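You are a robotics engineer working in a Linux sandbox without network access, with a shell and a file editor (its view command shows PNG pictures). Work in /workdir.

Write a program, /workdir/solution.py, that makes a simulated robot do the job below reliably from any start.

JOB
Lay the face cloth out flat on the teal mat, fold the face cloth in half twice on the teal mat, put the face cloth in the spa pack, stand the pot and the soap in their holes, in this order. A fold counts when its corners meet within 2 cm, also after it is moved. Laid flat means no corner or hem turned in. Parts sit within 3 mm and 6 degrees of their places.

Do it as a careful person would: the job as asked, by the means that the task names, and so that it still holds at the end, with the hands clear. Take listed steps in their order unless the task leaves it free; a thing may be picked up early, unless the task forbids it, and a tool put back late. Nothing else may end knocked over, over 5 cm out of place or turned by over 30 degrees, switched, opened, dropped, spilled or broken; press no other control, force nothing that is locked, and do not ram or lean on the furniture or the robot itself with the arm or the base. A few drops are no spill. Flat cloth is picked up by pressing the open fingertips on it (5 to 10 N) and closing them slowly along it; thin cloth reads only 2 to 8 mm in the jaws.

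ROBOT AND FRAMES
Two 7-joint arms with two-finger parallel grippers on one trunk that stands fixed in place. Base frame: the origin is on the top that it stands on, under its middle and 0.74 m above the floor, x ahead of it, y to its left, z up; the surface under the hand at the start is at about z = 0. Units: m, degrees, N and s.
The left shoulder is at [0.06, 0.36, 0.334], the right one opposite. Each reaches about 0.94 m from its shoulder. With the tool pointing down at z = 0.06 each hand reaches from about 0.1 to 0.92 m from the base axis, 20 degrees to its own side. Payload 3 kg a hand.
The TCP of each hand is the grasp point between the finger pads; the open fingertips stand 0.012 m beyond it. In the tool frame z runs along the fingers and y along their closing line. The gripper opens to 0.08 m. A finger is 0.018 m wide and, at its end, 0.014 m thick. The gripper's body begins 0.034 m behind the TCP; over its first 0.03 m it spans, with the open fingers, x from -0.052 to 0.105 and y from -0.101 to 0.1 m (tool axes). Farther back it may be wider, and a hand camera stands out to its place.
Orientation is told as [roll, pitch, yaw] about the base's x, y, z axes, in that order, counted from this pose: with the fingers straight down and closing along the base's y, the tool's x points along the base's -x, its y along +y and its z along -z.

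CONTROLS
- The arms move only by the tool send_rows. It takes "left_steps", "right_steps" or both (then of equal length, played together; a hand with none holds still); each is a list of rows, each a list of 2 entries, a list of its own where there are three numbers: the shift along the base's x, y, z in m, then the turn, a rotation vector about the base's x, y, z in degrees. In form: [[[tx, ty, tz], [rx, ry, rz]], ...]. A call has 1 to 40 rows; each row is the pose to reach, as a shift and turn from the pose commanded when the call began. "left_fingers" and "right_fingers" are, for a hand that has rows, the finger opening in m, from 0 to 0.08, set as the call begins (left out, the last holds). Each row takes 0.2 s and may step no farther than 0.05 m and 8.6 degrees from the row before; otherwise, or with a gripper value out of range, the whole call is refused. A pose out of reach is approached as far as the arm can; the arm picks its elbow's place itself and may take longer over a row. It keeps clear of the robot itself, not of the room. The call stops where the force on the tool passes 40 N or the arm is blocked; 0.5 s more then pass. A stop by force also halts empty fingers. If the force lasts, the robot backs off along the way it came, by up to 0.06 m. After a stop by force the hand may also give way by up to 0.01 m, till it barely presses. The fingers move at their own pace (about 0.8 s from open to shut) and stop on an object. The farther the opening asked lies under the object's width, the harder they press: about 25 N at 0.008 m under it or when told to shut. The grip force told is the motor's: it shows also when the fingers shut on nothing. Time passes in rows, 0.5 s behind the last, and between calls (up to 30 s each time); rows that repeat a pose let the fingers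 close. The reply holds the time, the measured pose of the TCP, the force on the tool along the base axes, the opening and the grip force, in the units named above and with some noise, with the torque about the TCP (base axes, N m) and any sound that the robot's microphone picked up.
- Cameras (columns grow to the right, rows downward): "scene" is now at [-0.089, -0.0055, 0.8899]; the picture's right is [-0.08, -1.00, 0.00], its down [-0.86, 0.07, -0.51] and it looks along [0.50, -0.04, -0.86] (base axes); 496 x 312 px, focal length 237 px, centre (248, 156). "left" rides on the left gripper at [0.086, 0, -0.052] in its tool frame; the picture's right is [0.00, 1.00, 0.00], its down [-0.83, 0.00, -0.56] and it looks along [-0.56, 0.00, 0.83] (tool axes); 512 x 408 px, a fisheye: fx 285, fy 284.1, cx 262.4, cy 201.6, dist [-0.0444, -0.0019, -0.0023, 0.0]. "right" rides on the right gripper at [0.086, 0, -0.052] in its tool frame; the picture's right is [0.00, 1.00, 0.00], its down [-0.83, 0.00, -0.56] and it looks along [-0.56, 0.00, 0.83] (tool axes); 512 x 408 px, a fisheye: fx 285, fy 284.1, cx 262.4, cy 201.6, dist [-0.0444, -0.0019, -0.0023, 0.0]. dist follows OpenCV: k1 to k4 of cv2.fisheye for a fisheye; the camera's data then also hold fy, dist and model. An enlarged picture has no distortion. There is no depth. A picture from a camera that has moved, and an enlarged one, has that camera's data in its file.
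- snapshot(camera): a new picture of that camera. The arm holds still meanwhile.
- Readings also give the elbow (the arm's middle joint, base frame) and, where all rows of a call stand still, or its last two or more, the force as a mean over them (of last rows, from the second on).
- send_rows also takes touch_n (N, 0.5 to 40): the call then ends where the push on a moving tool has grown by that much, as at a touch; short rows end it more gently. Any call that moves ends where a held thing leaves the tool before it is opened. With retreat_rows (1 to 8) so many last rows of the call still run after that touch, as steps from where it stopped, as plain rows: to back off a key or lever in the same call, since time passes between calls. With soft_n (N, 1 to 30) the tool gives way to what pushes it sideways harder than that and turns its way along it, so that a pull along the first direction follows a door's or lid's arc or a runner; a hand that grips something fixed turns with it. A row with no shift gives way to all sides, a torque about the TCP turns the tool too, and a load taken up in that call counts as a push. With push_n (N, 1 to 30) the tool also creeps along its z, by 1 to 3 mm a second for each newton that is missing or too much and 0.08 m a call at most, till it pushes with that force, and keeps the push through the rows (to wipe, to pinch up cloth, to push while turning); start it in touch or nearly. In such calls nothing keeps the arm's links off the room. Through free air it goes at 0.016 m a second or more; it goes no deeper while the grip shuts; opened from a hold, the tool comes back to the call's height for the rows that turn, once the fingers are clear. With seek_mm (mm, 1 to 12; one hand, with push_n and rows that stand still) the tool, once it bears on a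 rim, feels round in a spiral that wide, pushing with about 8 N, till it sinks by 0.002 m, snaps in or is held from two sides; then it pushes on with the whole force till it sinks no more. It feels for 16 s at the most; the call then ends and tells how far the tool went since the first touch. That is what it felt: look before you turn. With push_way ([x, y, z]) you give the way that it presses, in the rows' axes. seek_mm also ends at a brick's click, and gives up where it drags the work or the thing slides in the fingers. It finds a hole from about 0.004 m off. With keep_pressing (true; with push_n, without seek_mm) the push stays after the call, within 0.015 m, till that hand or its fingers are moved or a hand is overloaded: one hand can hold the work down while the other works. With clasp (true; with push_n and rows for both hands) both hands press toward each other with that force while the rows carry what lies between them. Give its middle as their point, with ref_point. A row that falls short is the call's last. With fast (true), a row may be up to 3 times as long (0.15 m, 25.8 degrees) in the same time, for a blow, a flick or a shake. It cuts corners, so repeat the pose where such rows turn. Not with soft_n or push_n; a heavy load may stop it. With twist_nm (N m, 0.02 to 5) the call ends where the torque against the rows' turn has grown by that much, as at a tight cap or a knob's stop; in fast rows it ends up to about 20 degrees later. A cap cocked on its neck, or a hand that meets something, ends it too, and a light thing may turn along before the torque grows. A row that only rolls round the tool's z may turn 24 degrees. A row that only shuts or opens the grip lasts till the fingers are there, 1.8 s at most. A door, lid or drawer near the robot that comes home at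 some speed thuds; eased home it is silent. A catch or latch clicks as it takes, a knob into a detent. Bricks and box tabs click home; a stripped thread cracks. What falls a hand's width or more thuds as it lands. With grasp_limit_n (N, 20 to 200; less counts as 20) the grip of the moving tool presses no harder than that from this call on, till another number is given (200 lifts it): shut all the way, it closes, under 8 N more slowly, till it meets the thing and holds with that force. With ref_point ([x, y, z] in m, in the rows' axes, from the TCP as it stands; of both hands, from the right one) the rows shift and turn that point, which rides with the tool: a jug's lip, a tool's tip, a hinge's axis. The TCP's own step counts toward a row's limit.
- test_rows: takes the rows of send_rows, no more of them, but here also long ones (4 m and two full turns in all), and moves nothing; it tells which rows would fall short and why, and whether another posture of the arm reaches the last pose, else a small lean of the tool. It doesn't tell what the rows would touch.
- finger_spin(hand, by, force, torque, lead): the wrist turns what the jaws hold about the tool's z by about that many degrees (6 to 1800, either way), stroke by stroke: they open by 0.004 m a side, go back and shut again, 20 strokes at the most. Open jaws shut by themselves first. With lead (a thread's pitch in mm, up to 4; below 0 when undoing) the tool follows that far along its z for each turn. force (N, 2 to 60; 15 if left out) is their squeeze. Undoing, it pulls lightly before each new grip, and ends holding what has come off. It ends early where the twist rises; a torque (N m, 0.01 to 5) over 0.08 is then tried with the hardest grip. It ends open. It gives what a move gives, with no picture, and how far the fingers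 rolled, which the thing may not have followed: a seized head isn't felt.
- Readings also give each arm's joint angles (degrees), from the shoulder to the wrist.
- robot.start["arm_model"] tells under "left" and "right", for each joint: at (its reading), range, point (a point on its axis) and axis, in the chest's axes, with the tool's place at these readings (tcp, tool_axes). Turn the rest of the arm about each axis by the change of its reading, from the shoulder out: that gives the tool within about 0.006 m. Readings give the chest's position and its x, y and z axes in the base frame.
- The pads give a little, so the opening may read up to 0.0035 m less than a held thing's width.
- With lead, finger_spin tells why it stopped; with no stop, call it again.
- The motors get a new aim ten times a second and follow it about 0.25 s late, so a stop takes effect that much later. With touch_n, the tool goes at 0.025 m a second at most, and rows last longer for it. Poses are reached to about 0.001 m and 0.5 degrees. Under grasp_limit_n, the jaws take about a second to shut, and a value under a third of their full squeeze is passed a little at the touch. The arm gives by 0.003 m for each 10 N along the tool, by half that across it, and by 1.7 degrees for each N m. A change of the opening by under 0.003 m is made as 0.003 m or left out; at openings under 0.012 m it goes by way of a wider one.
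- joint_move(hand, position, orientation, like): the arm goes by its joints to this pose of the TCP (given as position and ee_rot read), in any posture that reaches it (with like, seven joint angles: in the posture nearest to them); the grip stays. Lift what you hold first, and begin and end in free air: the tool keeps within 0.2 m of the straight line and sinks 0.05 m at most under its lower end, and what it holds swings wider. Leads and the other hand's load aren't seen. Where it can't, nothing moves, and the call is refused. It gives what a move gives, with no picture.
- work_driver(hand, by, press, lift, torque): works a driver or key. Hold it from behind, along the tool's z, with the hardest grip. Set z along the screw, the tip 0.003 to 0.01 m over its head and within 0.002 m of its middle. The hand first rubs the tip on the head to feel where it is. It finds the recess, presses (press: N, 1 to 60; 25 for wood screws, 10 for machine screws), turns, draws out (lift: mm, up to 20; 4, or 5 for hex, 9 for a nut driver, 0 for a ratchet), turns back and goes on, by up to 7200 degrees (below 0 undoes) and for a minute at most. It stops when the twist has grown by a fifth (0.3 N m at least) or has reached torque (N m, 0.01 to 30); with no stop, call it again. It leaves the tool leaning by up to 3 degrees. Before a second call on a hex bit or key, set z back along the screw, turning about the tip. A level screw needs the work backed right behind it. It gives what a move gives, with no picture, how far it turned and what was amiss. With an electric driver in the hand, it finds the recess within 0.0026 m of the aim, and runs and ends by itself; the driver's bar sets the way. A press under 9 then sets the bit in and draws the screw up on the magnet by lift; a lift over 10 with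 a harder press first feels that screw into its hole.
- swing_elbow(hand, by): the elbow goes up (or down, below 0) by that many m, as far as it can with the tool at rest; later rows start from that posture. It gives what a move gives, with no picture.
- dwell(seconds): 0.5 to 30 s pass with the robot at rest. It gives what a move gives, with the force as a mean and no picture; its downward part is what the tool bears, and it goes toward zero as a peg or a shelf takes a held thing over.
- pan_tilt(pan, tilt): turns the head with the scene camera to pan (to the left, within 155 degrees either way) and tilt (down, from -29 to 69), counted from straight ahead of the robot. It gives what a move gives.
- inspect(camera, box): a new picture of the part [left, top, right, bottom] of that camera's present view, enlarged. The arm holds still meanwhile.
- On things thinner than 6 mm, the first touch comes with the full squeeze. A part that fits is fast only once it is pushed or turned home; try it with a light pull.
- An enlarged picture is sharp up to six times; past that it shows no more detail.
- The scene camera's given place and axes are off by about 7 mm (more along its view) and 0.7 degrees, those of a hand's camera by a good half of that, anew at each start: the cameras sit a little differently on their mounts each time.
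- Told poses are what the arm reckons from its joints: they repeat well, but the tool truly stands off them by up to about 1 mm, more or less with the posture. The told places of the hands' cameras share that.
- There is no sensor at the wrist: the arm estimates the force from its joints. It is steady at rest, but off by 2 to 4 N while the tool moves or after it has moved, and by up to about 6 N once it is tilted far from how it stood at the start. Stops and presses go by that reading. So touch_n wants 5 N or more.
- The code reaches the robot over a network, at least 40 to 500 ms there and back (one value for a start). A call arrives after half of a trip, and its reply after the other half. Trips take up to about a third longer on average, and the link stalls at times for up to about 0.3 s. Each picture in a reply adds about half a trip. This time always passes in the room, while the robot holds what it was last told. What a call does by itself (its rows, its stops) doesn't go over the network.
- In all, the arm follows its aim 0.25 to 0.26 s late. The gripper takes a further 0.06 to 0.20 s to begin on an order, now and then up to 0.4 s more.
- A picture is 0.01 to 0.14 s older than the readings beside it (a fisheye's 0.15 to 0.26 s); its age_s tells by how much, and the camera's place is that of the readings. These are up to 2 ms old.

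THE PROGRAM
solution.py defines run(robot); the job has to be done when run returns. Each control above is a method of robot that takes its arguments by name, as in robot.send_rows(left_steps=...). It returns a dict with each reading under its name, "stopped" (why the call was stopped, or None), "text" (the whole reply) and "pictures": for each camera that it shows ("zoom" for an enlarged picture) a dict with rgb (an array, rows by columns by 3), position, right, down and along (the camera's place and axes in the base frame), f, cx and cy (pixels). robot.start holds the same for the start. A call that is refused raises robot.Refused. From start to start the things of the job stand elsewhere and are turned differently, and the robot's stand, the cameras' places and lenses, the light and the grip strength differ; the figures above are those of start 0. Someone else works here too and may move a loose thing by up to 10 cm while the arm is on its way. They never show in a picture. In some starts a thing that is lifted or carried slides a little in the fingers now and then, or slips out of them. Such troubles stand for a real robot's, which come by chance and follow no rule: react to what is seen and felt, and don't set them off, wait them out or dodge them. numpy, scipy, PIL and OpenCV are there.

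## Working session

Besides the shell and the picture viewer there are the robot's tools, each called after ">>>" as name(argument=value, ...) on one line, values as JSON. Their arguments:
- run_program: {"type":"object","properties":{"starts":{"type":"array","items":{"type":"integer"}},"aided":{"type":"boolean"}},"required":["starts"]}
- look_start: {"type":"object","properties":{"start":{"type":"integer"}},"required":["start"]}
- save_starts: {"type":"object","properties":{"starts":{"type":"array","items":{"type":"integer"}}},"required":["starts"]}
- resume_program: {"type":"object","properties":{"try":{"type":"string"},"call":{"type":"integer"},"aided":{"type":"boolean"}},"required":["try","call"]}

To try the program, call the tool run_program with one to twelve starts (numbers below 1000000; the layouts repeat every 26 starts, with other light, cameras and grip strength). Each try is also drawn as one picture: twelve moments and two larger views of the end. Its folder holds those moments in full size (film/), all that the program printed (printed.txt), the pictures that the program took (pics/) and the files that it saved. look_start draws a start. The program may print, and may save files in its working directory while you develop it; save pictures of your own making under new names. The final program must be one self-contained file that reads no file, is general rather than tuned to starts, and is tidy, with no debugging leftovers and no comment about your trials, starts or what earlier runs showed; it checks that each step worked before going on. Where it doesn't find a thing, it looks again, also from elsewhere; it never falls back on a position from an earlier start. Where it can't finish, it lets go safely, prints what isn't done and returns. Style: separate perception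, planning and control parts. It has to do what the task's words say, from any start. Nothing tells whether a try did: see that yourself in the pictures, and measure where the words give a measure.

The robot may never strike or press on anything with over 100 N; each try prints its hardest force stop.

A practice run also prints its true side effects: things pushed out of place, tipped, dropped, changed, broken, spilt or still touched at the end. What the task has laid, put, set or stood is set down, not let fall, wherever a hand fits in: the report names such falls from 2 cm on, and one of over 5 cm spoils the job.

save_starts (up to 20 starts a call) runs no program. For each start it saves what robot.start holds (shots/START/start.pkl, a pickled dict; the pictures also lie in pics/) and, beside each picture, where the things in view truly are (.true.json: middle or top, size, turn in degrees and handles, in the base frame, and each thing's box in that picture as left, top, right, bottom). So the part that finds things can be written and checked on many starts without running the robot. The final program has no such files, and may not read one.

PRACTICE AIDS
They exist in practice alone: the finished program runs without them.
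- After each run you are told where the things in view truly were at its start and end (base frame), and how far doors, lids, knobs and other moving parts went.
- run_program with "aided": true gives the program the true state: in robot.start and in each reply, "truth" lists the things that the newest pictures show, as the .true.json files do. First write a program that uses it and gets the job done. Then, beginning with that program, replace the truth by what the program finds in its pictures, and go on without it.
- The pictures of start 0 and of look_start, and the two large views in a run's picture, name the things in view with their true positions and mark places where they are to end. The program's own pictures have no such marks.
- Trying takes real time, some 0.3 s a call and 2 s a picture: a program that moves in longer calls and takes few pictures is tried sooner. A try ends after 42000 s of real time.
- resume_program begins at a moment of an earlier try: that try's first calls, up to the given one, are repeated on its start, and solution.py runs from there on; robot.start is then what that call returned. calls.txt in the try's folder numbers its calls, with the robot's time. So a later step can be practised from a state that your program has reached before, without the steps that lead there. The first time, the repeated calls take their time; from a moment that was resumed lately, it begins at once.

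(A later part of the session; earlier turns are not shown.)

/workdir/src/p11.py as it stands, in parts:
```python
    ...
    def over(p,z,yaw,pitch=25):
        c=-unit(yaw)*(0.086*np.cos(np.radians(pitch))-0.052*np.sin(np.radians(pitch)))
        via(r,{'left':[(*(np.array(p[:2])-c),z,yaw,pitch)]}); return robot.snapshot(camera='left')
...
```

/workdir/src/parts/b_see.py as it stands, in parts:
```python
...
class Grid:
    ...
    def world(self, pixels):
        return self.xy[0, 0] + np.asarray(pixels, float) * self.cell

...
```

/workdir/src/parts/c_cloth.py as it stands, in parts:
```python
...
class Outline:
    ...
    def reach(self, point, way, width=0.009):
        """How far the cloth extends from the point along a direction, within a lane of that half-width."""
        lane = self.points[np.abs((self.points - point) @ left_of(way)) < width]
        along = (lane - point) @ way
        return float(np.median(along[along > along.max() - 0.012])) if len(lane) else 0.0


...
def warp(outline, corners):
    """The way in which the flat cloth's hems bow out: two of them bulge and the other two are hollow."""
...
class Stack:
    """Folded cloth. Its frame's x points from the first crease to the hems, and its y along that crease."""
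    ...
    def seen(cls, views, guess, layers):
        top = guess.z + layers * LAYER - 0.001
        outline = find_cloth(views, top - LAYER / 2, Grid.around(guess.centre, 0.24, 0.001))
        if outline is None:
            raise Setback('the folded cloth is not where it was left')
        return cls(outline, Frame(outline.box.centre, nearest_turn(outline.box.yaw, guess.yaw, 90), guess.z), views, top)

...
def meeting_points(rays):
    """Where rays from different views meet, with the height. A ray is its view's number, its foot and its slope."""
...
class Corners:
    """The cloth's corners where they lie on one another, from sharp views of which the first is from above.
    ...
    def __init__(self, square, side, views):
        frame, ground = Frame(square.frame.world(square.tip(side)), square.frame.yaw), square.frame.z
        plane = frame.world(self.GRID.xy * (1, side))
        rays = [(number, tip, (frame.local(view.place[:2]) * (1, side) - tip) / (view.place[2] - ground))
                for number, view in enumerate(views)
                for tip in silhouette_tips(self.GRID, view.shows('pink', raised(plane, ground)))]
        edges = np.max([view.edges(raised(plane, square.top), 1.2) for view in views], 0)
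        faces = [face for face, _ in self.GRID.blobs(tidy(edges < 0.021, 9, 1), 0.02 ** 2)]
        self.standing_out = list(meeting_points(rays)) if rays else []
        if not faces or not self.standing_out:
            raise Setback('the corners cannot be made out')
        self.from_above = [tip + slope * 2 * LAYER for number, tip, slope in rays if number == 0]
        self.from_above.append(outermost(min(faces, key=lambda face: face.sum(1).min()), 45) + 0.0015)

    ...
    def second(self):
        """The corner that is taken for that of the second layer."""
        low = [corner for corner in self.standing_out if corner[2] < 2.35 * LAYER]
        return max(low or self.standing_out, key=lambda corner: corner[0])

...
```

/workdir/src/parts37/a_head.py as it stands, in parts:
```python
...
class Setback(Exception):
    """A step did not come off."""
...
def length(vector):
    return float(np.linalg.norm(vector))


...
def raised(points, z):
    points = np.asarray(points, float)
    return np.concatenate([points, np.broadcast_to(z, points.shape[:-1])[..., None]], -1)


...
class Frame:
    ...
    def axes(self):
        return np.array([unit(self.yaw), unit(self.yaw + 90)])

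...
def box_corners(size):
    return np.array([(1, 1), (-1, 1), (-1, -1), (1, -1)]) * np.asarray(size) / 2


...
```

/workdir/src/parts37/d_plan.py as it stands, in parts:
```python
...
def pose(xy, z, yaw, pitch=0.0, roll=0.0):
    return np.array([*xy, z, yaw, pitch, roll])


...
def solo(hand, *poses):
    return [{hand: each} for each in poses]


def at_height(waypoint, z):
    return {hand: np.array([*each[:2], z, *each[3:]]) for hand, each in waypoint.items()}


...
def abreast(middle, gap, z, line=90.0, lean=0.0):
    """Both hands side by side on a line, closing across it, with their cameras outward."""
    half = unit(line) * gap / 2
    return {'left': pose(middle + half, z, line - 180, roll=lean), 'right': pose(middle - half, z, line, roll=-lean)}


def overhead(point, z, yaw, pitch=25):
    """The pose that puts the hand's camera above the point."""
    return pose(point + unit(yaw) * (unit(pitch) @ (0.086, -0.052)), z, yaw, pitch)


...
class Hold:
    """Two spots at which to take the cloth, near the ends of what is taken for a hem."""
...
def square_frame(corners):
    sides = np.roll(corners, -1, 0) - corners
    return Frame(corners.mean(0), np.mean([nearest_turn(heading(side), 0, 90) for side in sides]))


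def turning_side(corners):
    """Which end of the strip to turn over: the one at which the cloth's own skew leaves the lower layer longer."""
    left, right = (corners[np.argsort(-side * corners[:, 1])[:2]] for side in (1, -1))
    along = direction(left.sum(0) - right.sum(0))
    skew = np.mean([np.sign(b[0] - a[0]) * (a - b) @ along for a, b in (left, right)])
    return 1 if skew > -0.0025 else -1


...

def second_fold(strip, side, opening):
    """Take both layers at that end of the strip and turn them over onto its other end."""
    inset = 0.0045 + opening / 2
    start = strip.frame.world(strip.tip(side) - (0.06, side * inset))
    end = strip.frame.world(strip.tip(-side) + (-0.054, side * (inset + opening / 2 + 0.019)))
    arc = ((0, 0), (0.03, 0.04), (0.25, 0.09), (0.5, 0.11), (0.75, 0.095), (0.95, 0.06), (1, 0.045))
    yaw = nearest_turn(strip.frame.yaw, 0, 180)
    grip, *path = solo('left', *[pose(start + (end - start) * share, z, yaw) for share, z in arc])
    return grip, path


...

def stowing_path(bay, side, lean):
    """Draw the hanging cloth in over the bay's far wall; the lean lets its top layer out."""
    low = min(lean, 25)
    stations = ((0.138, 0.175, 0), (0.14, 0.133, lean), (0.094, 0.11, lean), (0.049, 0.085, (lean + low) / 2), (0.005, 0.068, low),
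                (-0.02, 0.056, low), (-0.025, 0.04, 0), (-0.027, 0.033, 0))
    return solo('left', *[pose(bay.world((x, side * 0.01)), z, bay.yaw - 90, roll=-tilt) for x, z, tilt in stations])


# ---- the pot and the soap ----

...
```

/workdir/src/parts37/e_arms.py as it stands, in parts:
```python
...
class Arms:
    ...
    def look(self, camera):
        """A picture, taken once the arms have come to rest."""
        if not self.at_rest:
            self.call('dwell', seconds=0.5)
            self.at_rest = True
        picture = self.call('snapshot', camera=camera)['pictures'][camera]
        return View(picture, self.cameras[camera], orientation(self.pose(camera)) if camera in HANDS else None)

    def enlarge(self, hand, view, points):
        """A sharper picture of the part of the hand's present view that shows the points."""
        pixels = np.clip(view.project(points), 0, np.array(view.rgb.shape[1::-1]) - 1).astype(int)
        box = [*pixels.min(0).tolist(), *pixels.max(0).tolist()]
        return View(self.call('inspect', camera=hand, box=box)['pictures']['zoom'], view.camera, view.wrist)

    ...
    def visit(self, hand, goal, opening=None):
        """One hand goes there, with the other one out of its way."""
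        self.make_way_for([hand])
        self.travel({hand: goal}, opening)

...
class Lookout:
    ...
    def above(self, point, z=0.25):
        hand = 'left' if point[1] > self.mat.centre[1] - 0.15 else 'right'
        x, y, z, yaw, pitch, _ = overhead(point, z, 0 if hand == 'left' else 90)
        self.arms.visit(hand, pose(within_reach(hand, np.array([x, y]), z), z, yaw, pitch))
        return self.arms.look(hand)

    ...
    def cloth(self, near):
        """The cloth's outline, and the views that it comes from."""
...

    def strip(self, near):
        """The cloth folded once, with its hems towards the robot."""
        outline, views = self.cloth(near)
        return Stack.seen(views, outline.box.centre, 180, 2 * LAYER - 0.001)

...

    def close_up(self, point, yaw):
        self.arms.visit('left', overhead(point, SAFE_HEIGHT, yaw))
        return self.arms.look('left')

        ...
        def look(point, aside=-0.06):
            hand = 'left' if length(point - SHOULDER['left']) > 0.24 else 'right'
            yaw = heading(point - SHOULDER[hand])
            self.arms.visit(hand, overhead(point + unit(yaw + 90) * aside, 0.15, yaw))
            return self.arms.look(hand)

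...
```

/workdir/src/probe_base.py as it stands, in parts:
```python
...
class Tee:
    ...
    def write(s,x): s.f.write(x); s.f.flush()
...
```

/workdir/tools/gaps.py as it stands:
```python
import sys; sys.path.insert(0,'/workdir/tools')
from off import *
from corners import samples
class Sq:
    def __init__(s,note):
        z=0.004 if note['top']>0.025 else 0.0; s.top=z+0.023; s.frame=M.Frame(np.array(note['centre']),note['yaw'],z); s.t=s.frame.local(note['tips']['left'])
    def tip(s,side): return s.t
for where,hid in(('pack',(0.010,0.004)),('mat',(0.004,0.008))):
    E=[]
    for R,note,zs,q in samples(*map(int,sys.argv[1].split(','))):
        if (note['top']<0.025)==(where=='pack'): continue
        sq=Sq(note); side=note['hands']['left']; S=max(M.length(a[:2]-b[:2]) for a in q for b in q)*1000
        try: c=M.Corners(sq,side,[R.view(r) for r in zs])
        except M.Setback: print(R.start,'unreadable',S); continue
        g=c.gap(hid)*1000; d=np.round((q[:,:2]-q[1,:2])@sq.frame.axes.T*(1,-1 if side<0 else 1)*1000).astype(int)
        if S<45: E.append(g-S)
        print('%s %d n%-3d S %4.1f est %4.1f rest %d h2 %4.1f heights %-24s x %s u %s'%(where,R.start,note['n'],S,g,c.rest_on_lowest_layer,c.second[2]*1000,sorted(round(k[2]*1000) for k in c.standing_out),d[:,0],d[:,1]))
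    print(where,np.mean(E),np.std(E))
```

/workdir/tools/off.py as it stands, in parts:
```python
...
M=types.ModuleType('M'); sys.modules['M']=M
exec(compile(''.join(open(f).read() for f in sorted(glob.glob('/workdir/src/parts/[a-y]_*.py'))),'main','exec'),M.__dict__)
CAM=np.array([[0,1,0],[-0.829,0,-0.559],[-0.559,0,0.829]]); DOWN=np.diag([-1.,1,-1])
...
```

```bash
cd /workdir; python3 - <<'EOF'
import re
def sub(path, old, new):
    s = open(path).read(); assert s.count(old) == 1, (path, old, s.count(old)); open(path, 'w').write(s.replace(old, new))
def between(path, first, last, new):
    s = open(path).read(); a = s.index(first); b = s.index(last, a); open(path, 'w').write(s[:a] + new + s[b:])
P = 'src/parts/'
between(P + 'd_plan.py', 'def turning_side', 'def second_fold', '''def folding_order(outline, corners):
    """The frame that points to where the hems are to meet, and the side at which the strip is then turned over.

    The corner between the two bulging hems reaches farthest. It is to end on top, where the hand can draw it back.
    """
    frame, bow = square_frame(corners), warp(outline, corners)
    if bow @ frame.axes[0] > 0:
        frame = replace(frame, yaw=frame.yaw + 180)
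    return frame, 1 if bow @ frame.axes[1] > 0 else -1


def first_fold(outline, corners, frame, site):
    """Lift the cloth by the middles of its side hems and lay it down double, with its hems trailing.

    The lower layer goes round the outside of the bend, so the grips and the hands' lean give it a little more.
    """
    local, trail, spots = frame.local(corners), np.sign(frame.axes[0] @ X), []
    for side in (trail, -trail):
        middle = frame.world(local[local[:, 1] * side > 0].mean(0) + (0.0035, -side * 0.018))
        out = frame.axes[1] * side
        spots.append(middle - out * max(0.012 - outline.reach(middle, out), 0))
    grip, gap = Hold(*spots, X, True).waypoint, length(spots[0] - spots[1])
    stations = ((0.23, 0.173, 38), (0.192, 0.148, 38), (0.07, 0.078, 38), (0.03, 0.041, 0), (0, 0.026, 0))
    hung, *lay = [abreast(site + X * (trail * (behind - 0.085) - 0.025), gap, z, lean=trail * lean)
                  for behind, z, lean in stations]
    return grip, [at_height(grip, 0.10), at_height(grip, 0.17), hung], lay


''')
sub(P + 'd_plan.py', '(-0.054, side * (inset + opening / 2 + 0.019))', '(-0.0535, side * (inset + opening / 2 + 0.021))')
between(P + 'd_plan.py', 'def stowing_path', '# ---- the pot', '''def stowing_path(bay, side):
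    """Draw the hanging cloth in over the bay's far wall; the lean lets its top layer out."""
    stations = ((0.155, 0.175, 0), (0.155, 0.128, 0), (0.125, 0.125, 25), (0.094, 0.11, 25), (0.049, 0.085, 25),
                (0.005, 0.068, 25), (-0.02, 0.056, 25), (-0.025, 0.04, 0), (-0.027, 0.033, 0))
    return solo('left', *[pose(bay.world((x, side * 0.01)), z, bay.yaw - 90, roll=-lean) for x, z, lean in stations])


''')
between(P + 'e_arms.py', '    def strip(self', '    def close_up', '''    def strip(self, guess):
        """The cloth folded once."""
        outline, views = self.cloth(guess.centre)
        return Stack.seen(views, replace(guess, centre=outline.box.centre), 2)

    def square(self, guess):
        """The cloth folded twice, from straight above."""
        for _ in range(3):
            self.arms.visit('left', overhead(guess.centre + X * 0.01, 0.19, -170, 20))
            square = Stack.seen([self.arms.look('left')], guess, 4)
            if length(square.frame.centre - guess.centre) < 0.04:
                return square
            guess = square.frame
        raise Setback('the folded cloth is not where it was left')

    def corners(self, square, side):
        """The square's corners on that side, seen from above and then from outside."""
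        frame, tip, outward, views = square.frame, square.tip(side), np.array([1, side]), []
        hand, yaw = ('left', -90) if frame.world(tip)[1] > -0.06 else ('right', 90)
        patch = raised(frame.world(tip - outward * 0.02 + box_corners((0.08, 0.08))), square.top / 2)
        for lean in ((0, 0), (0.06, 0.06), (0.085, -0.02), (-0.02, 0.085)):
            self.arms.visit(hand, overhead(frame.world(tip + outward * (np.array(lean) - 0.005)), 0.15, yaw, 20))
            views.append(self.arms.enlarge(hand, self.arms.look(hand), patch))
        return Corners(square, side, views)

''')
EOF
python3 tools/gaps.py 34,35,37; cat tools/corners.py | head -30
```

```text
pack 130 n209 S 35.4 est 24.4 rest 0 h2  7.0 heights [7, 9, 19]               x [-12   0  -1   6] u [-9  0 24  3]
pack 131 n221 S 50.5 est 26.3 rest 1 h2 12.0 heights [6, 12]                  x [-45   0   2   0] u [ -3   0 -15 -27]
pack 132 n218 S 19.9 est 14.1 rest 0 h2  7.8 heights [8, 14]                  x [-11   0 -11 -10] u [-16   0   4  -9]
pack 133 n217 S 20.6 est 20.3 rest 0 h2  5.2 heights [5]                      x [-13   0  -6  -5] u [-10   0  -3 -20]
pack 134 n268 S 29.4 est 23.0 rest 0 h2 15.3 heights [15]                     x [-21   0  -6  -3] u [  1   0  -2 -22]
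pack 135 n221 S 33.0 est 27.2 rest 1 h2 12.0 heights [10, 12]                 x [-6  0 -3  1] u [-10   0  23   7]
pack 136 n244 S 38.9 est 37.6 rest 1 h2 13.5 heights [7, 13, 14]              x [-12   0  10  21] u [-10   0 -13 -32]
pack 139 n214 S 27.2 est 14.2 rest 0 h2  6.5 heights [7]                      x [-26   0  -5  -8] u [ -8   0  -1 -13]
pack 142 n213 S 38.6 est 38.3 rest 0 h2  6.5 heights [1, 7, 8]                x [-17   0 -16  -6] u [ 9  0 35  1]
pack 156 n178 S 17.0 est 16.6 rest 0 h2  6.5 heights [7, 13]                  x [-14   0  -4  -5] u [-2  0 12 -4]
pack 158 n169 S 21.0 est 16.5 rest 0 h2  6.5 heights [7]                      x [-18   0  -1  -1] u [ -4   0   0 -17]
pack 160 n193 S 21.6 est 16.7 rest 0 h2  6.8 heights [7]                      x [-16   0  -1  -1] u [ -2   0  -2 -17]
pack 161 n175 S 17.7 est 18.0 rest 1 h2  9.2 heights [9, 17]                  x [-12   0 -11 -10] u [  1   0   2 -14]
pack 166 n185 S 16.0 est 14.7 rest 0 h2  7.8 heights [8, 17]                  x [-15   0  -6  -9] u [-5  0  8 -6]
pack 168 n170 S 20.6 est 17.1 rest 1 h2  8.5 heights [8]                      x [-20   0  -1  -7] u [ -3   0  -1 -16]
pack 183 n319 S 12.0 est 16.8 rest 1 h2 10.0 heights [10, 16, 25]             x [-6  0  6 -4] u [-3  0  0  2]
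pack 184 n164 S 23.1 est 23.4 rest 1 h2 11.2 heights [5, 11, 17]              x [ -6   0 -14 -11] u [ 5  0 18 -1]
pack 185 n176 S 27.5 est 27.6 rest 1 h2 12.2 heights [6, 12, 15, 23]          x [-12   0 -16  -9] u [ 5  0 22  7]
pack 185 n352 S 28.8 est 29.2 rest 1 h2 12.8 heights [6, 13, 18, 24]          x [-14   0  -4   3] u [  9   0   3 -14]
pack 185 n538 S 32.6 est 17.9 rest 0 h2 15.8 heights [16, 26]                 x [-28   0  -5   0] u [-16   0   2 -13]
pack 186 n471 S 19.2 est 19.1 rest 1 h2  9.5 heights [10, 18]                 x [ -6   0 -11  -8] u [ -1   0   8 -11]
pack 187 n146 S 19.9 est 20.7 rest 1 h2 12.0 heights [12, 19, 22]             x [-9  0 -5  3] u [ -9   0   2 -17]
pack 187 n309 S 36.4 est 31.0 rest 0 h2  8.0 heights [8, 11, 22]              x [-5  0 -4 -2] u [-10   0  27  15]
pack 189 n367 S 69.9 est  5.4 rest 0 h2  1.5 heights [2, 17]                  x [-65   0  -2   2] u [-18   0   2   1]
pack 190 n148 S 14.6 est 15.5 rest 1 h2 11.8 heights [6, 12]                  x [-8  0 -7 -4] u [ 5  0  3 -9]
pack 191 n149 S 17.7 est 36.5 rest 1 h2 11.5 heights [-2, 8, 12, 19]          x [-15   0 -13 -10] u [ 3  0 11 -7]
pack 191 n409 S 16.2 est 19.3 rest 1 h2 11.2 heights [3, 11, 16]              x [-10   0 -13 -15] u [ 1  0  5 -6]
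pack 192 n147 S 15.3 est 14.2 rest 1 h2  8.8 heights [9, 13]                  x [-15   0  -9  -9] u [ 2  0  5 -9]
pack 194 n149 S 14.8 est 15.3 rest 1 h2 10.2 heights [4, 10, 17]              x [-13   0 -12 -11] u [  3   0   2 -10]
pack -1.8473923260363714 6.096012630592848
mat 130 n180 S 36.4 est 20.2 rest 0 h2  6.0 heights [6, 10, 20]              x [-9  0 -1  2] u [-15   0  20   2]
mat 131 n192 S 17.5 est 13.8 rest 0 h2  6.8 heights [7, 20]                  x [-7  0  5 -3] u [-16   0  -7 -11]
mat 132 n189 S 25.1 est 25.9 rest 0 h2  6.8 heights [2, 7, 14]               x [  0   0  -6 -12] u [-17   0   4   5]
mat 133 n188 S 21.1 est 20.9 rest 0 h2  5.2 heights [5]                      x [-5  0  1 -2] u [-16   0  -6 -21]
mat 134 n239 S 19.4 est 22.0 rest 0 h2 16.0 heights [16]                     x [-11   0  -2  -4] u [-11   0  -4 -19]
mat 135 n192 S 30.0 est 29.0 rest 1 h2  9.5 heights [10, 12]                 x [-7  0 -3 -2] u [-9  0 21  7]
mat 136 n215 S 18.9 est 12.8 rest 1 h2 13.5 heights [6, 14, 19]              x [-5  0 11  8] u [-17   0  -7  -6]
mat 137 n197 S 67.0 est 12.2 rest 0 h2  6.8 heights [7]                      x [-11   0   6   0] u [-12   0 -44 -67]
mat 139 n185 S 21.9 est 10.3 rest 0 h2  6.5 heights [7, 15]                  x [ -9   0   0 -10] u [-16   0   4   1]
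mat 140 n181 S 65.0 est 29.8 rest 0 h2  6.0 heights [6]                      x [-13   0   0  -2] u [-10   0 -11 -65]
mat 142 n184 S 36.1 est 48.1 rest 0 h2  7.0 heights [7, 25]                  x [-13   0  -1  -3] u [ -8   0   2 -34]
mat 156 n136 S 14.3 est 12.8 rest 0 h2  7.8 heights [8]                      x [-10   0   0   4] u [-4  0 -2 -8]
mat 157 n142 S 71.7 est 10.4 rest 1 h2  9.5 heights [10]                     x [-8  0  2  6] u [ -7   0   3 -69]
mat 158 n127 S 17.7 est 14.0 rest 1 h2  8.2 heights [8]                      x [-11   0   1  -6] u [-12   0   1 -10]
mat 160 n151 S 17.2 est  9.0 rest 0 h2 17.2 heights [17]                     x [-7  0  3  4] u [-13   0   1  -8]
mat 161 n133 S 11.7 est 12.2 rest 1 h2 11.2 heights [11]                     x [-2  0  0 -4] u [-11   0   0 -11]
mat 164 n122 S 62.0 est 16.3 rest 0 h2  7.8 heights [8]                      x [-11   0  -3   3] u [ -6   0   0 -61]
mat 166 n143 S 18.0 est 15.1 rest 1 h2 11.5 heights [12, 20]                 x [-8  0 -2 -5] u [-10   0   7  -5]
mat 168 n128 S 14.1 est 22.6 rest 1 h2 10.0 heights [10]                     x [-4  0  3  0] u [-14   0  -3 -13]
mat 182 n346 S 19.3 est 19.8 rest 1 h2 11.2 heights [11, 21]                 x [-6  0  4 10] u [-6  0 11 -7]
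mat 182 n369 S 19.2 est 20.0 rest 1 h2 11.2 heights [11, 21]                 x [-6  0  4 11] u [-6  0 11 -7]
mat 182 n392 S 19.2 est 19.8 rest 1 h2 11.0 heights [11, 20]                 x [-6  0  4 11] u [-6  0 11 -7]
mat 183 n127 S 34.4 est 36.6 rest 0 h2  7.8 heights [8, 16]                  x [-9  0 -2  3] u [ -1   0  12 -22]
mat 183 n150 S 34.5 est 36.3 rest 0 h2 17.2 heights [17]                     x [-9  0 -2  4] u [ -1   0  12 -22]
mat 183 n173 S 34.5 est 36.3 rest 1 h2  8.2 heights [8, 16]                  x [-9  0 -2  4] u [ -1   0  12 -22]
mat 183 n282 S 23.6 est 23.4 rest 0 h2  4.2 heights [4, 9, 16, 23]           x [  4   0   0 -10] u [-9  0  6 10]
mat 184 n127 S 16.5 est 16.4 rest 0 h2  4.0 heights [4, 10, 16]              x [ 2  0 -2 -3] u [-10   0   6  -4]
mat 185 n139 S 18.1 est 18.0 rest 1 h2 10.2 heights [10, 18, 24]             x [-1  0  2  5] u [-8  0 10 -6]
mat 185 n315 S 19.1 est 15.7 rest 0 h2  2.5 heights [3, 17, 20]              x [13  0  9 13] u [-14   0   1  -8]
mat 185 n501 S 16.1 est 16.1 rest 0 h2 18.5 heights [19]                     x [-7  0  0  2] u [ -4   0   4 -12]
mat 186 n253 S 19.4 est 20.0 rest 1 h2  8.8 heights [4, 9, 15]               x [-3  0 -3 -7] u [ 5  0 19  1]
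mat 186 n276 S 19.4 est 20.2 rest 1 h2 10.2 heights [3, 10, 14]              x [-3  0 -3 -7] u [ 5  0 19  1]
mat 186 n299 S 19.4 est 19.9 rest 1 h2  9.5 heights [4, 10, 14]              x [-3  0 -3 -7] u [ 5  0 19  1]
mat 186 n431 S 15.3 est 15.8 rest 1 h2 11.0 heights [11, 18, 22]             x [-2  0  3  3] u [ -8   0  -3 -15]
mat 187 n109 S 13.0 est 20.8 rest 0 h2 25.2 heights [18, 25]                 x [-7  0  3  4] u [ -5   0   0 -12]
mat 187 n272 S 19.4 est 14.9 rest 0 h2 15.8 heights [16]                     x [-5  0  7  6] u [-3  0 12 -1]
mat 189 n117 S 34.1 est 38.6 rest 0 h2 18.8 heights [19]                     x [-6  0  3 -2] u [  3   0  19 -15]
mat 189 n140 S 32.1 est 35.9 rest 0 h2 19.0 heights [19]                     x [-6  0  3 -2] u [  3   0  19 -13]
mat 189 n163 S 32.1 est 35.6 rest 0 h2 18.8 heights [19]                     x [-6  0  3 -2] u [  3   0  19 -13]
mat 189 n330 S 11.2 est 10.6 rest 1 h2  8.8 heights [9, 16]                  x [-4  0 -2  1] u [-9  0  2  1]
mat 190 n111 S 15.0 est 14.2 rest 0 h2  4.8 heights [5, 18, 20]              x [5 0 4 9] u [ -9   0   0 -12]
mat 190 n312 S 19.0 est 22.6 rest 1 h2 12.0 heights [12]                     x [-5  0  0  0] u [ -9   0  -4 -19]
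mat 190 n335 S 19.0 est 22.1 rest 1 h2 12.5 heights [12]                     x [-5  0  0  0] u [ -9   0  -4 -19]
mat 190 n358 S 19.0 est 22.3 rest 1 h2 13.0 heights [13]                     x [-5  0  0  0] u [ -9   0  -4 -19]
mat 191 n112 S 14.1 est 15.8 rest 1 h2 11.5 heights [12, 19, 24]             x [-4  0 -2  0] u [-6  0  7 -7]
mat 191 n244 S 24.4 est 27.9 rest 1 h2 11.0 heights [11]                     x [-12   0  -1   2] u [ -3   0   0 -23]
mat 191 n267 S 24.4 est 27.9 rest 1 h2 10.2 heights [10, 28]                 x [-12   0  -1   2] u [ -3   0   0 -23]
mat 191 n372 S 11.7 est 12.7 rest 1 h2 12.8 heights [13]                     x [ 0  0 -4 -4] u [-11   0   0  -8]
mat 192 n110 S 14.0 est 22.2 rest 0 h2 18.5 heights [15, 19]                 x [-4  0  1  2] u [ -8   0   2 -12]
mat 192 n255 S 21.2 est 19.6 rest 1 h2 14.0 heights [7, 14]                  x [-7  0  0  1] u [-8  0 12 -8]
mat 192 n278 S 21.2 est 20.5 rest 0 h2  7.8 heights [8, 14]                  x [-7  0  0  1] u [-8  0 12 -8]
mat 192 n301 S 21.2 est 19.6 rest 1 h2 14.0 heights [14]                     x [-7  0  0  2] u [-8  0 12 -8]
mat 192 n452 S 21.4 est 23.1 rest 1 h2  8.2 heights [8, 14, 20]              x [-4  0  4  4] u [ -8   0  -2 -21]
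mat 194 n112 S 18.4 est 16.3 rest 0 h2  7.5 heights [8, 16, 20]              x [-7  0  4  7] u [ -2   0   0 -14]
mat 194 n266 S 26.2 est 28.0 rest 0 h2 14.2 heights [14]                     x [-12   0   7 -11] u [ -7   0   3 -16]
mat 194 n289 S 21.5 est 20.9 rest 1 h2 13.5 heights [14]                     x [-12   0   7  -4] u [ -7   0   3 -15]
mat 194 n312 S 21.5 est 20.8 rest 1 h2 12.8 heights [13]                     x [-12   0   7  -3] u [ -7   0   3 -16]
mat 0.25121745014465163 4.472976974404864
"""corners.py RUN START,START [mat|pack]: the corner zooms, one row a stack, with the true corners."""
import sys; sys.path.insert(0,'/workdir/tools')
from off import *
def samples(*ns):
    for R in runs(*ns):
        for note in R.notes or []:
            if note['kind']!='corners' or note.get('count')!=4: continue
            zs=[r for r in R.rec if r['n']<=note['n'] and r['control']=='inspect'][-4:]
            t=next((tru(r,'face cloth') for r in zs if tru(r,'face cloth')),None)
            if t is None: continue
            yield R,note,zs,np.array(t['own_corners'])[note['layers']]
if __name__=='__main__':
    want=[int(s) for s in sys.argv[2].split(',')]; rows=[]
    for R,note,zs,q in samples(int(sys.argv[1])):
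        if R.start not in want or (len(sys.argv)>3 and (note['top']>0.025)!=(sys.argv[3]=='pack')): continue
        for r in zs:
            v=R.view(r); im=np.asarray(v.picture['rgb'],np.uint8)[...,::-1]; im=np.clip((im.astype(float)-20)*1.25,0,255).astype(np.uint8)
            for i,p in enumerate(v.project(q)): cv2.circle(im,tuple(int(x) for x in p),3,[(255,0,0),(0,255,0),(0,255,255),(255,255,255)][i],-1)
            cv2.putText(im,'%d %s'%(R.start,im.shape[:2]),(3,20),0,0.6,(0,255,255),2); s=400/max(im.shape[:2]); rows.append(cv2.resize(im,None,fx=s,fy=s,interpolation=cv2.INTER_AREA))
    cv2.imwrite('/workdir/view/m.png',montage(rows,4))
```

```bash
cd /workdir; cat > tools/ed.py <<'EOF'
P = '/workdir/src/parts/'
def sub(name, old, new):
    s = open(P + name).read(); assert s.count(old) == 1, (name, old, s.count(old)); open(P + name, 'w').write(s.replace(old, new))
def between(name, first, last, new):
    s = open(P + name).read(); a = s.index(first); b = s.index(last, a) if last else len(s); open(P + name, 'w').write(s[:a] + new + s[b:])
EOF
PYTHONPATH=tools python3 - <<'EOF'
from ed import *
sub('c_cloth.py', "self.standing_out = list(meeting_points(rays)) if rays else []", "self.standing_out = [point for point in meeting_points(rays) if point[2] > 0] if rays else []")
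sub('c_cloth.py', "return max(low or self.standing_out, key=lambda corner: corner[0])", "return max(low, key=lambda corner: corner[0]) if low else min(self.standing_out, key=lambda corner: corner[2])")
EOF
python3 tools/gaps.py 34,35,37 | awk '{d=$7-$5; if (d>2.5||d<-2.5||NF<5) print}'; grep -h "LAY \|VAR\|CLASS" runs/037*/log.txt | grep -B3 "LAY pack" | grep "VAR stow\|LAY" | cut -c12-150
```

```text
pack 130 n209 S 35.4 est 24.4 rest 0 h2  7.0 heights [7, 9, 19]               x [-12   0  -1   6] u [-9  0 24  3]
pack 131 n221 S 50.5 est 26.3 rest 1 h2 12.0 heights [6, 12]                  x [-45   0   2   0] u [ -3   0 -15 -27]
pack 132 n218 S 19.9 est 14.1 rest 0 h2  7.8 heights [8, 14]                  x [-11   0 -11 -10] u [-16   0   4  -9]
pack 134 n268 S 29.4 est 23.0 rest 0 h2 15.3 heights [15]                     x [-21   0  -6  -3] u [  1   0  -2 -22]
pack 135 n221 S 33.0 est 27.2 rest 1 h2 12.0 heights [10, 12]                 x [-6  0 -3  1] u [-10   0  23   7]
pack 139 n214 S 27.2 est 14.2 rest 0 h2  6.5 heights [7]                      x [-26   0  -5  -8] u [ -8   0  -1 -13]
pack 158 n169 S 21.0 est 16.5 rest 0 h2  6.5 heights [7]                      x [-18   0  -1  -1] u [ -4   0   0 -17]
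pack 160 n193 S 21.6 est 16.7 rest 0 h2  6.8 heights [7]                      x [-16   0  -1  -1] u [ -2   0  -2 -17]
pack 168 n170 S 20.6 est 17.1 rest 1 h2  8.5 heights [8]                      x [-20   0  -1  -7] u [ -3   0  -1 -16]
pack 183 n319 S 12.0 est 16.8 rest 1 h2 10.0 heights [10, 16, 25]             x [-6  0  6 -4] u [-3  0  0  2]
pack 185 n538 S 32.6 est 17.9 rest 0 h2 15.8 heights [16, 26]                 x [-28   0  -5   0] u [-16   0   2 -13]
pack 187 n309 S 36.4 est 31.0 rest 0 h2  8.0 heights [8, 11, 22]              x [-5  0 -4 -2] u [-10   0  27  15]
pack 189 n367 S 69.9 est  5.4 rest 0 h2  1.5 heights [2, 17]                  x [-65   0  -2   2] u [-18   0   2   1]
pack 191 n149 S 17.7 est 35.1 rest 1 h2 11.5 heights [8, 12, 19]              x [-15   0 -13 -10] u [ 3  0 11 -7]
pack 191 n409 S 16.2 est 19.3 rest 1 h2 11.2 heights [3, 11, 16]              x [-10   0 -13 -15] u [ 1  0  5 -6]
pack -1.9016078915654409 5.915936486109612
mat 130 n180 S 36.4 est 20.2 rest 0 h2  6.0 heights [6, 10, 20]              x [-9  0 -1  2] u [-15   0  20   2]
mat 131 n192 S 17.5 est 13.8 rest 0 h2  6.8 heights [7, 20]                  x [-7  0  5 -3] u [-16   0  -7 -11]
mat 134 n239 S 19.4 est 22.0 rest 0 h2 16.0 heights [16]                     x [-11   0  -2  -4] u [-11   0  -4 -19]
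mat 136 n215 S 18.9 est 12.8 rest 1 h2 13.5 heights [6, 14, 19]              x [-5  0 11  8] u [-17   0  -7  -6]
mat 137 n197 S 67.0 est 12.2 rest 0 h2  6.8 heights [7]                      x [-11   0   6   0] u [-12   0 -44 -67]
mat 139 n185 S 21.9 est 10.3 rest 0 h2  6.5 heights [7, 15]                  x [ -9   0   0 -10] u [-16   0   4   1]
mat 140 n181 S 65.0 est 29.8 rest 0 h2  6.0 heights [6]                      x [-13   0   0  -2] u [-10   0 -11 -65]
mat 142 n184 S 36.1 est 48.1 rest 0 h2  7.0 heights [7, 25]                  x [-13   0  -1  -3] u [ -8   0   2 -34]
mat 157 n142 S 71.7 est 10.4 rest 1 h2  9.5 heights [10]                     x [-8  0  2  6] u [ -7   0   3 -69]
mat 158 n127 S 17.7 est 14.0 rest 1 h2  8.2 heights [8]                      x [-11   0   1  -6] u [-12   0   1 -10]
mat 160 n151 S 17.2 est  9.0 rest 0 h2 17.2 heights [17]                     x [-7  0  3  4] u [-13   0   1  -8]
mat 164 n122 S 62.0 est 16.3 rest 0 h2  7.8 heights [8]                      x [-11   0  -3   3] u [ -6   0   0 -61]
mat 166 n143 S 18.0 est 15.1 rest 1 h2 11.5 heights [12, 20]                 x [-8  0 -2 -5] u [-10   0   7  -5]
mat 168 n128 S 14.1 est 22.6 rest 1 h2 10.0 heights [10]                     x [-4  0  3  0] u [-14   0  -3 -13]
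mat 185 n315 S 19.1 est 15.7 rest 0 h2  2.5 heights [3, 17, 20]              x [13  0  9 13] u [-14   0   1  -8]
mat 187 n272 S 19.4 est 14.9 rest 0 h2 15.8 heights [16]                     x [-5  0  7  6] u [-3  0 12 -1]
mat 189 n117 S 34.1 est 38.6 rest 0 h2 18.8 heights [19]                     x [-6  0  3 -2] u [  3   0  19 -15]
mat 189 n140 S 32.1 est 35.9 rest 0 h2 19.0 heights [19]                     x [-6  0  3 -2] u [  3   0  19 -13]
mat 189 n163 S 32.1 est 35.6 rest 0 h2 18.8 heights [19]                     x [-6  0  3 -2] u [  3   0  19 -13]
mat 190 n312 S 19.0 est 22.6 rest 1 h2 12.0 heights [12]                     x [-5  0  0  0] u [ -9   0  -4 -19]
mat 190 n335 S 19.0 est 22.1 rest 1 h2 12.5 heights [12]                     x [-5  0  0  0] u [ -9   0  -4 -19]
mat 190 n358 S 19.0 est 22.3 rest 1 h2 13.0 heights [13]                     x [-5  0  0  0] u [ -9   0  -4 -19]
mat 191 n244 S 24.4 est 27.9 rest 1 h2 11.0 heights [11]                     x [-12   0  -1   2] u [ -3   0   0 -23]
mat 191 n267 S 24.4 est 27.9 rest 1 h2 10.2 heights [10, 28]                 x [-12   0  -1   2] u [ -3   0   0 -23]
mat -0.04088052566880735 4.2065828313891975
 LAY mat     top 35 at [70, 66] x [4, 0, 0, -10] u [-9, 0, 6, 10] z [3, 8, 15, 20] S 24
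 VAR stow 40
 LAY mat     top 35 at [71, 67] x [4, 0, 0, -10] u [-9, 0, 6, 10] z [3, 8, 15, 20] S 24
 LAY pack    top 43 at [67, 63] x [-6, 0, 6, -4] u [-3, 0, 0, 2] z [7, 12, 19, 25] S 12
 LAY mat     top 34 at [71, 73] x [2, 0, -2, -3] u [-10, 0, 6, -4] z [3, 6, 15, 21] S 16
 VAR stow 40
 LAY mat     top 34 at [74, 70] x [1, 0, -2, -3] u [-10, 0, 6, -4] z [3, 6, 15, 21] S 16
 LAY pack    top 45 at [83, 58] x [-6, 0, -14, -11] u [5, 0, 18, -1] z [9, 11, 19, 24] S 23
 LAY mat     top 33 at [69, 71] x [-1, 0, 2, 5] u [-8, 0, 10, -6] z [3, 7, 17, 21] S 18
 VAR stow 40
 LAY mat     top 33 at [68, 71] x [-1, 0, 2, 5] u [-8, 0, 10, -6] z [3, 7, 17, 21] S 18
 LAY pack    top 46 at [80, 52] x [-12, 0, -16, -9] u [5, 0, 22, 7] z [7, 11, 19, 24] S 28
 LAY mat     top 33 at [56, 76] x [13, 0, 9, 13] u [-14, 0, 1, -8] z [3, 10, 16, 20] S 19
 VAR stow 25
 LAY mat     top 33 at [56, 76] x [13, 0, 9, 13] u [-14, 0, 1, -8] z [3, 10, 16, 20] S 19
 LAY pack    top 42 at [72, 63] x [-14, 0, -4, 3] u [9, 0, 3, -14] z [8, 16, 20, 26] S 29
 LAY mat     top 35 at [70, 75] x [-7, 0, 0, 2] u [-4, 0, 4, -12] z [3, 8, 14, 20] S 16
 VAR stow 40
 LAY mat     top 35 at [71, 74] x [-7, 0, 0, 2] u [-4, 0, 4, -12] z [3, 8, 14, 20] S 16
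 LAY pack    top 51 at [76, 66] x [-28, 0, -5, 0] u [-16, 0, 2, -13] z [6, 17, 25, 30] S 33
 LAY mat     top 29 at [70, 77] x [-2, 0, 3, 3] u [-8, 0, -3, -15] z [3, 10, 19, 23] S 15
 VAR stow 25
 LAY mat     top 29 at [70, 77] x [-2, 0, 3, 4] u [-8, 0, -3, -15] z [3, 10, 19, 23] S 15
 LAY pack    top 39 at [80, 67] x [-6, 0, -11, -8] u [-1, 0, 8, -11] z [8, 14, 23, 26] S 19
 LAY mat     top 34 at [71, 76] x [-7, 0, 3, 4] u [-5, 0, 0, -12] z [3, 7, 15, 20] S 13
 VAR stow 25
 LAY mat     top 34 at [68, 78] x [-7, 0, 3, 4] u [-5, 0, 0, -12] z [3, 7, 15, 20] S 13
 LAY pack    top 47 at [76, 68] x [-9, 0, -5, 3] u [-9, 0, 2, -17] z [7, 11, 20, 21] S 20
 LAY mat     top 46 at [69, 65] x [-5, 0, 7, 6] u [-3, 0, 12, -1] z [3, 8, 15, 21] S 19
 VAR stow 40
 LAY mat     top 46 at [69, 65] x [-5, 0, 7, 6] u [-3, 0, 12, -1] z [3, 8, 15, 21] S 19
 LAY pack    top 50 at [77, 47] x [-5, 0, -4, -2] u [-10, 0, 27, 15] z [7, 10, 13, 22] S 36
 LAY mat     top 36 at [69, 71] x [-4, 0, -2, 1] u [-9, 0, 2, 1] z [3, 8, 13, 21] S 11
 VAR stow 25
 LAY mat     top 36 at [72, 68] x [-5, 0, -2, 1] u [-9, 0, 2, 1] z [3, 8, 13, 21] S 11
 LAY pack    top 41 at [71, 58] x [-65, 0, -2, 2] u [-18, 0, 2, 1] z [7, 7, 12, 18] S 70
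 LAY mat     top 37 at [62, 78] x [5, 0, 4, 9] u [-9, 0, 0, -12] z [4, 7, 16, 20] S 15
 VAR stow 25
 LAY mat     top 37 at [62, 78] x [5, 0, 4, 9] u [-9, 0, 0, -12] z [4, 7, 16, 20] S 15
 LAY pack    top 41 at [76, 66] x [-8, 0, -7, -4] u [5, 0, 3, -9] z [9, 11, 21, 25] S 15
 LAY mat     top 33 at [75, 71] x [-4, 0, -2, 0] u [-6, 0, 7, -7] z [3, 8, 14, 21] S 14
 VAR stow 25
 LAY mat     top 33 at [73, 72] x [-4, 0, -2, 0] u [-6, 0, 7, -7] z [3, 8, 14, 21] S 14
 LAY pack    top 44 at [80, 63] x [-15, 0, -13, -10] u [3, 0, 11, -7] z [9, 9, 19, 27] S 18
 LAY mat     top 36 at [72, 78] x [0, 0, -4, -4] u [-11, 0, 0, -8] z [3, 8, 18, 25] S 12
 VAR stow 25
 LAY mat     top 36 at [73, 77] x [0, 0, -4, -4] u [-11, 0, 0, -8] z [3, 8, 18, 25] S 12
 LAY pack    top 40 at [82, 69] x [-10, 0, -13, -15] u [1, 0, 5, -6] z [7, 13, 22, 29] S 16
 LAY mat     top 35 at [71, 77] x [-4, 0, 1, 2] u [-8, 0, 2, -12] z [3, 7, 16, 21] S 14
 VAR stow 40
 LAY mat     top 35 at [70, 77] x [-4, 0, 1, 2] u [-8, 0, 2, -12] z [3, 7, 16, 21] S 14
 LAY pack    top 38 at [79, 67] x [-15, 0, -9, -9] u [2, 0, 5, -9] z [7, 11, 18, 24] S 15
 LAY mat     top 35 at [71, 76] x [-7, 0, 4, 7] u [-2, 0, 0, -14] z [3, 8, 13, 20] S 18
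 VAR stow 25
 LAY mat     top 35 at [68, 77] x [-7, 0, 4, 7] u [-2, 0, 0, -14] z [3, 8, 13, 20] S 18
 LAY pack    top 39 at [81, 70] x [-13, 0, -12, -11] u [3, 0, 2, -10] z [7, 11, 18, 26] S 15
```

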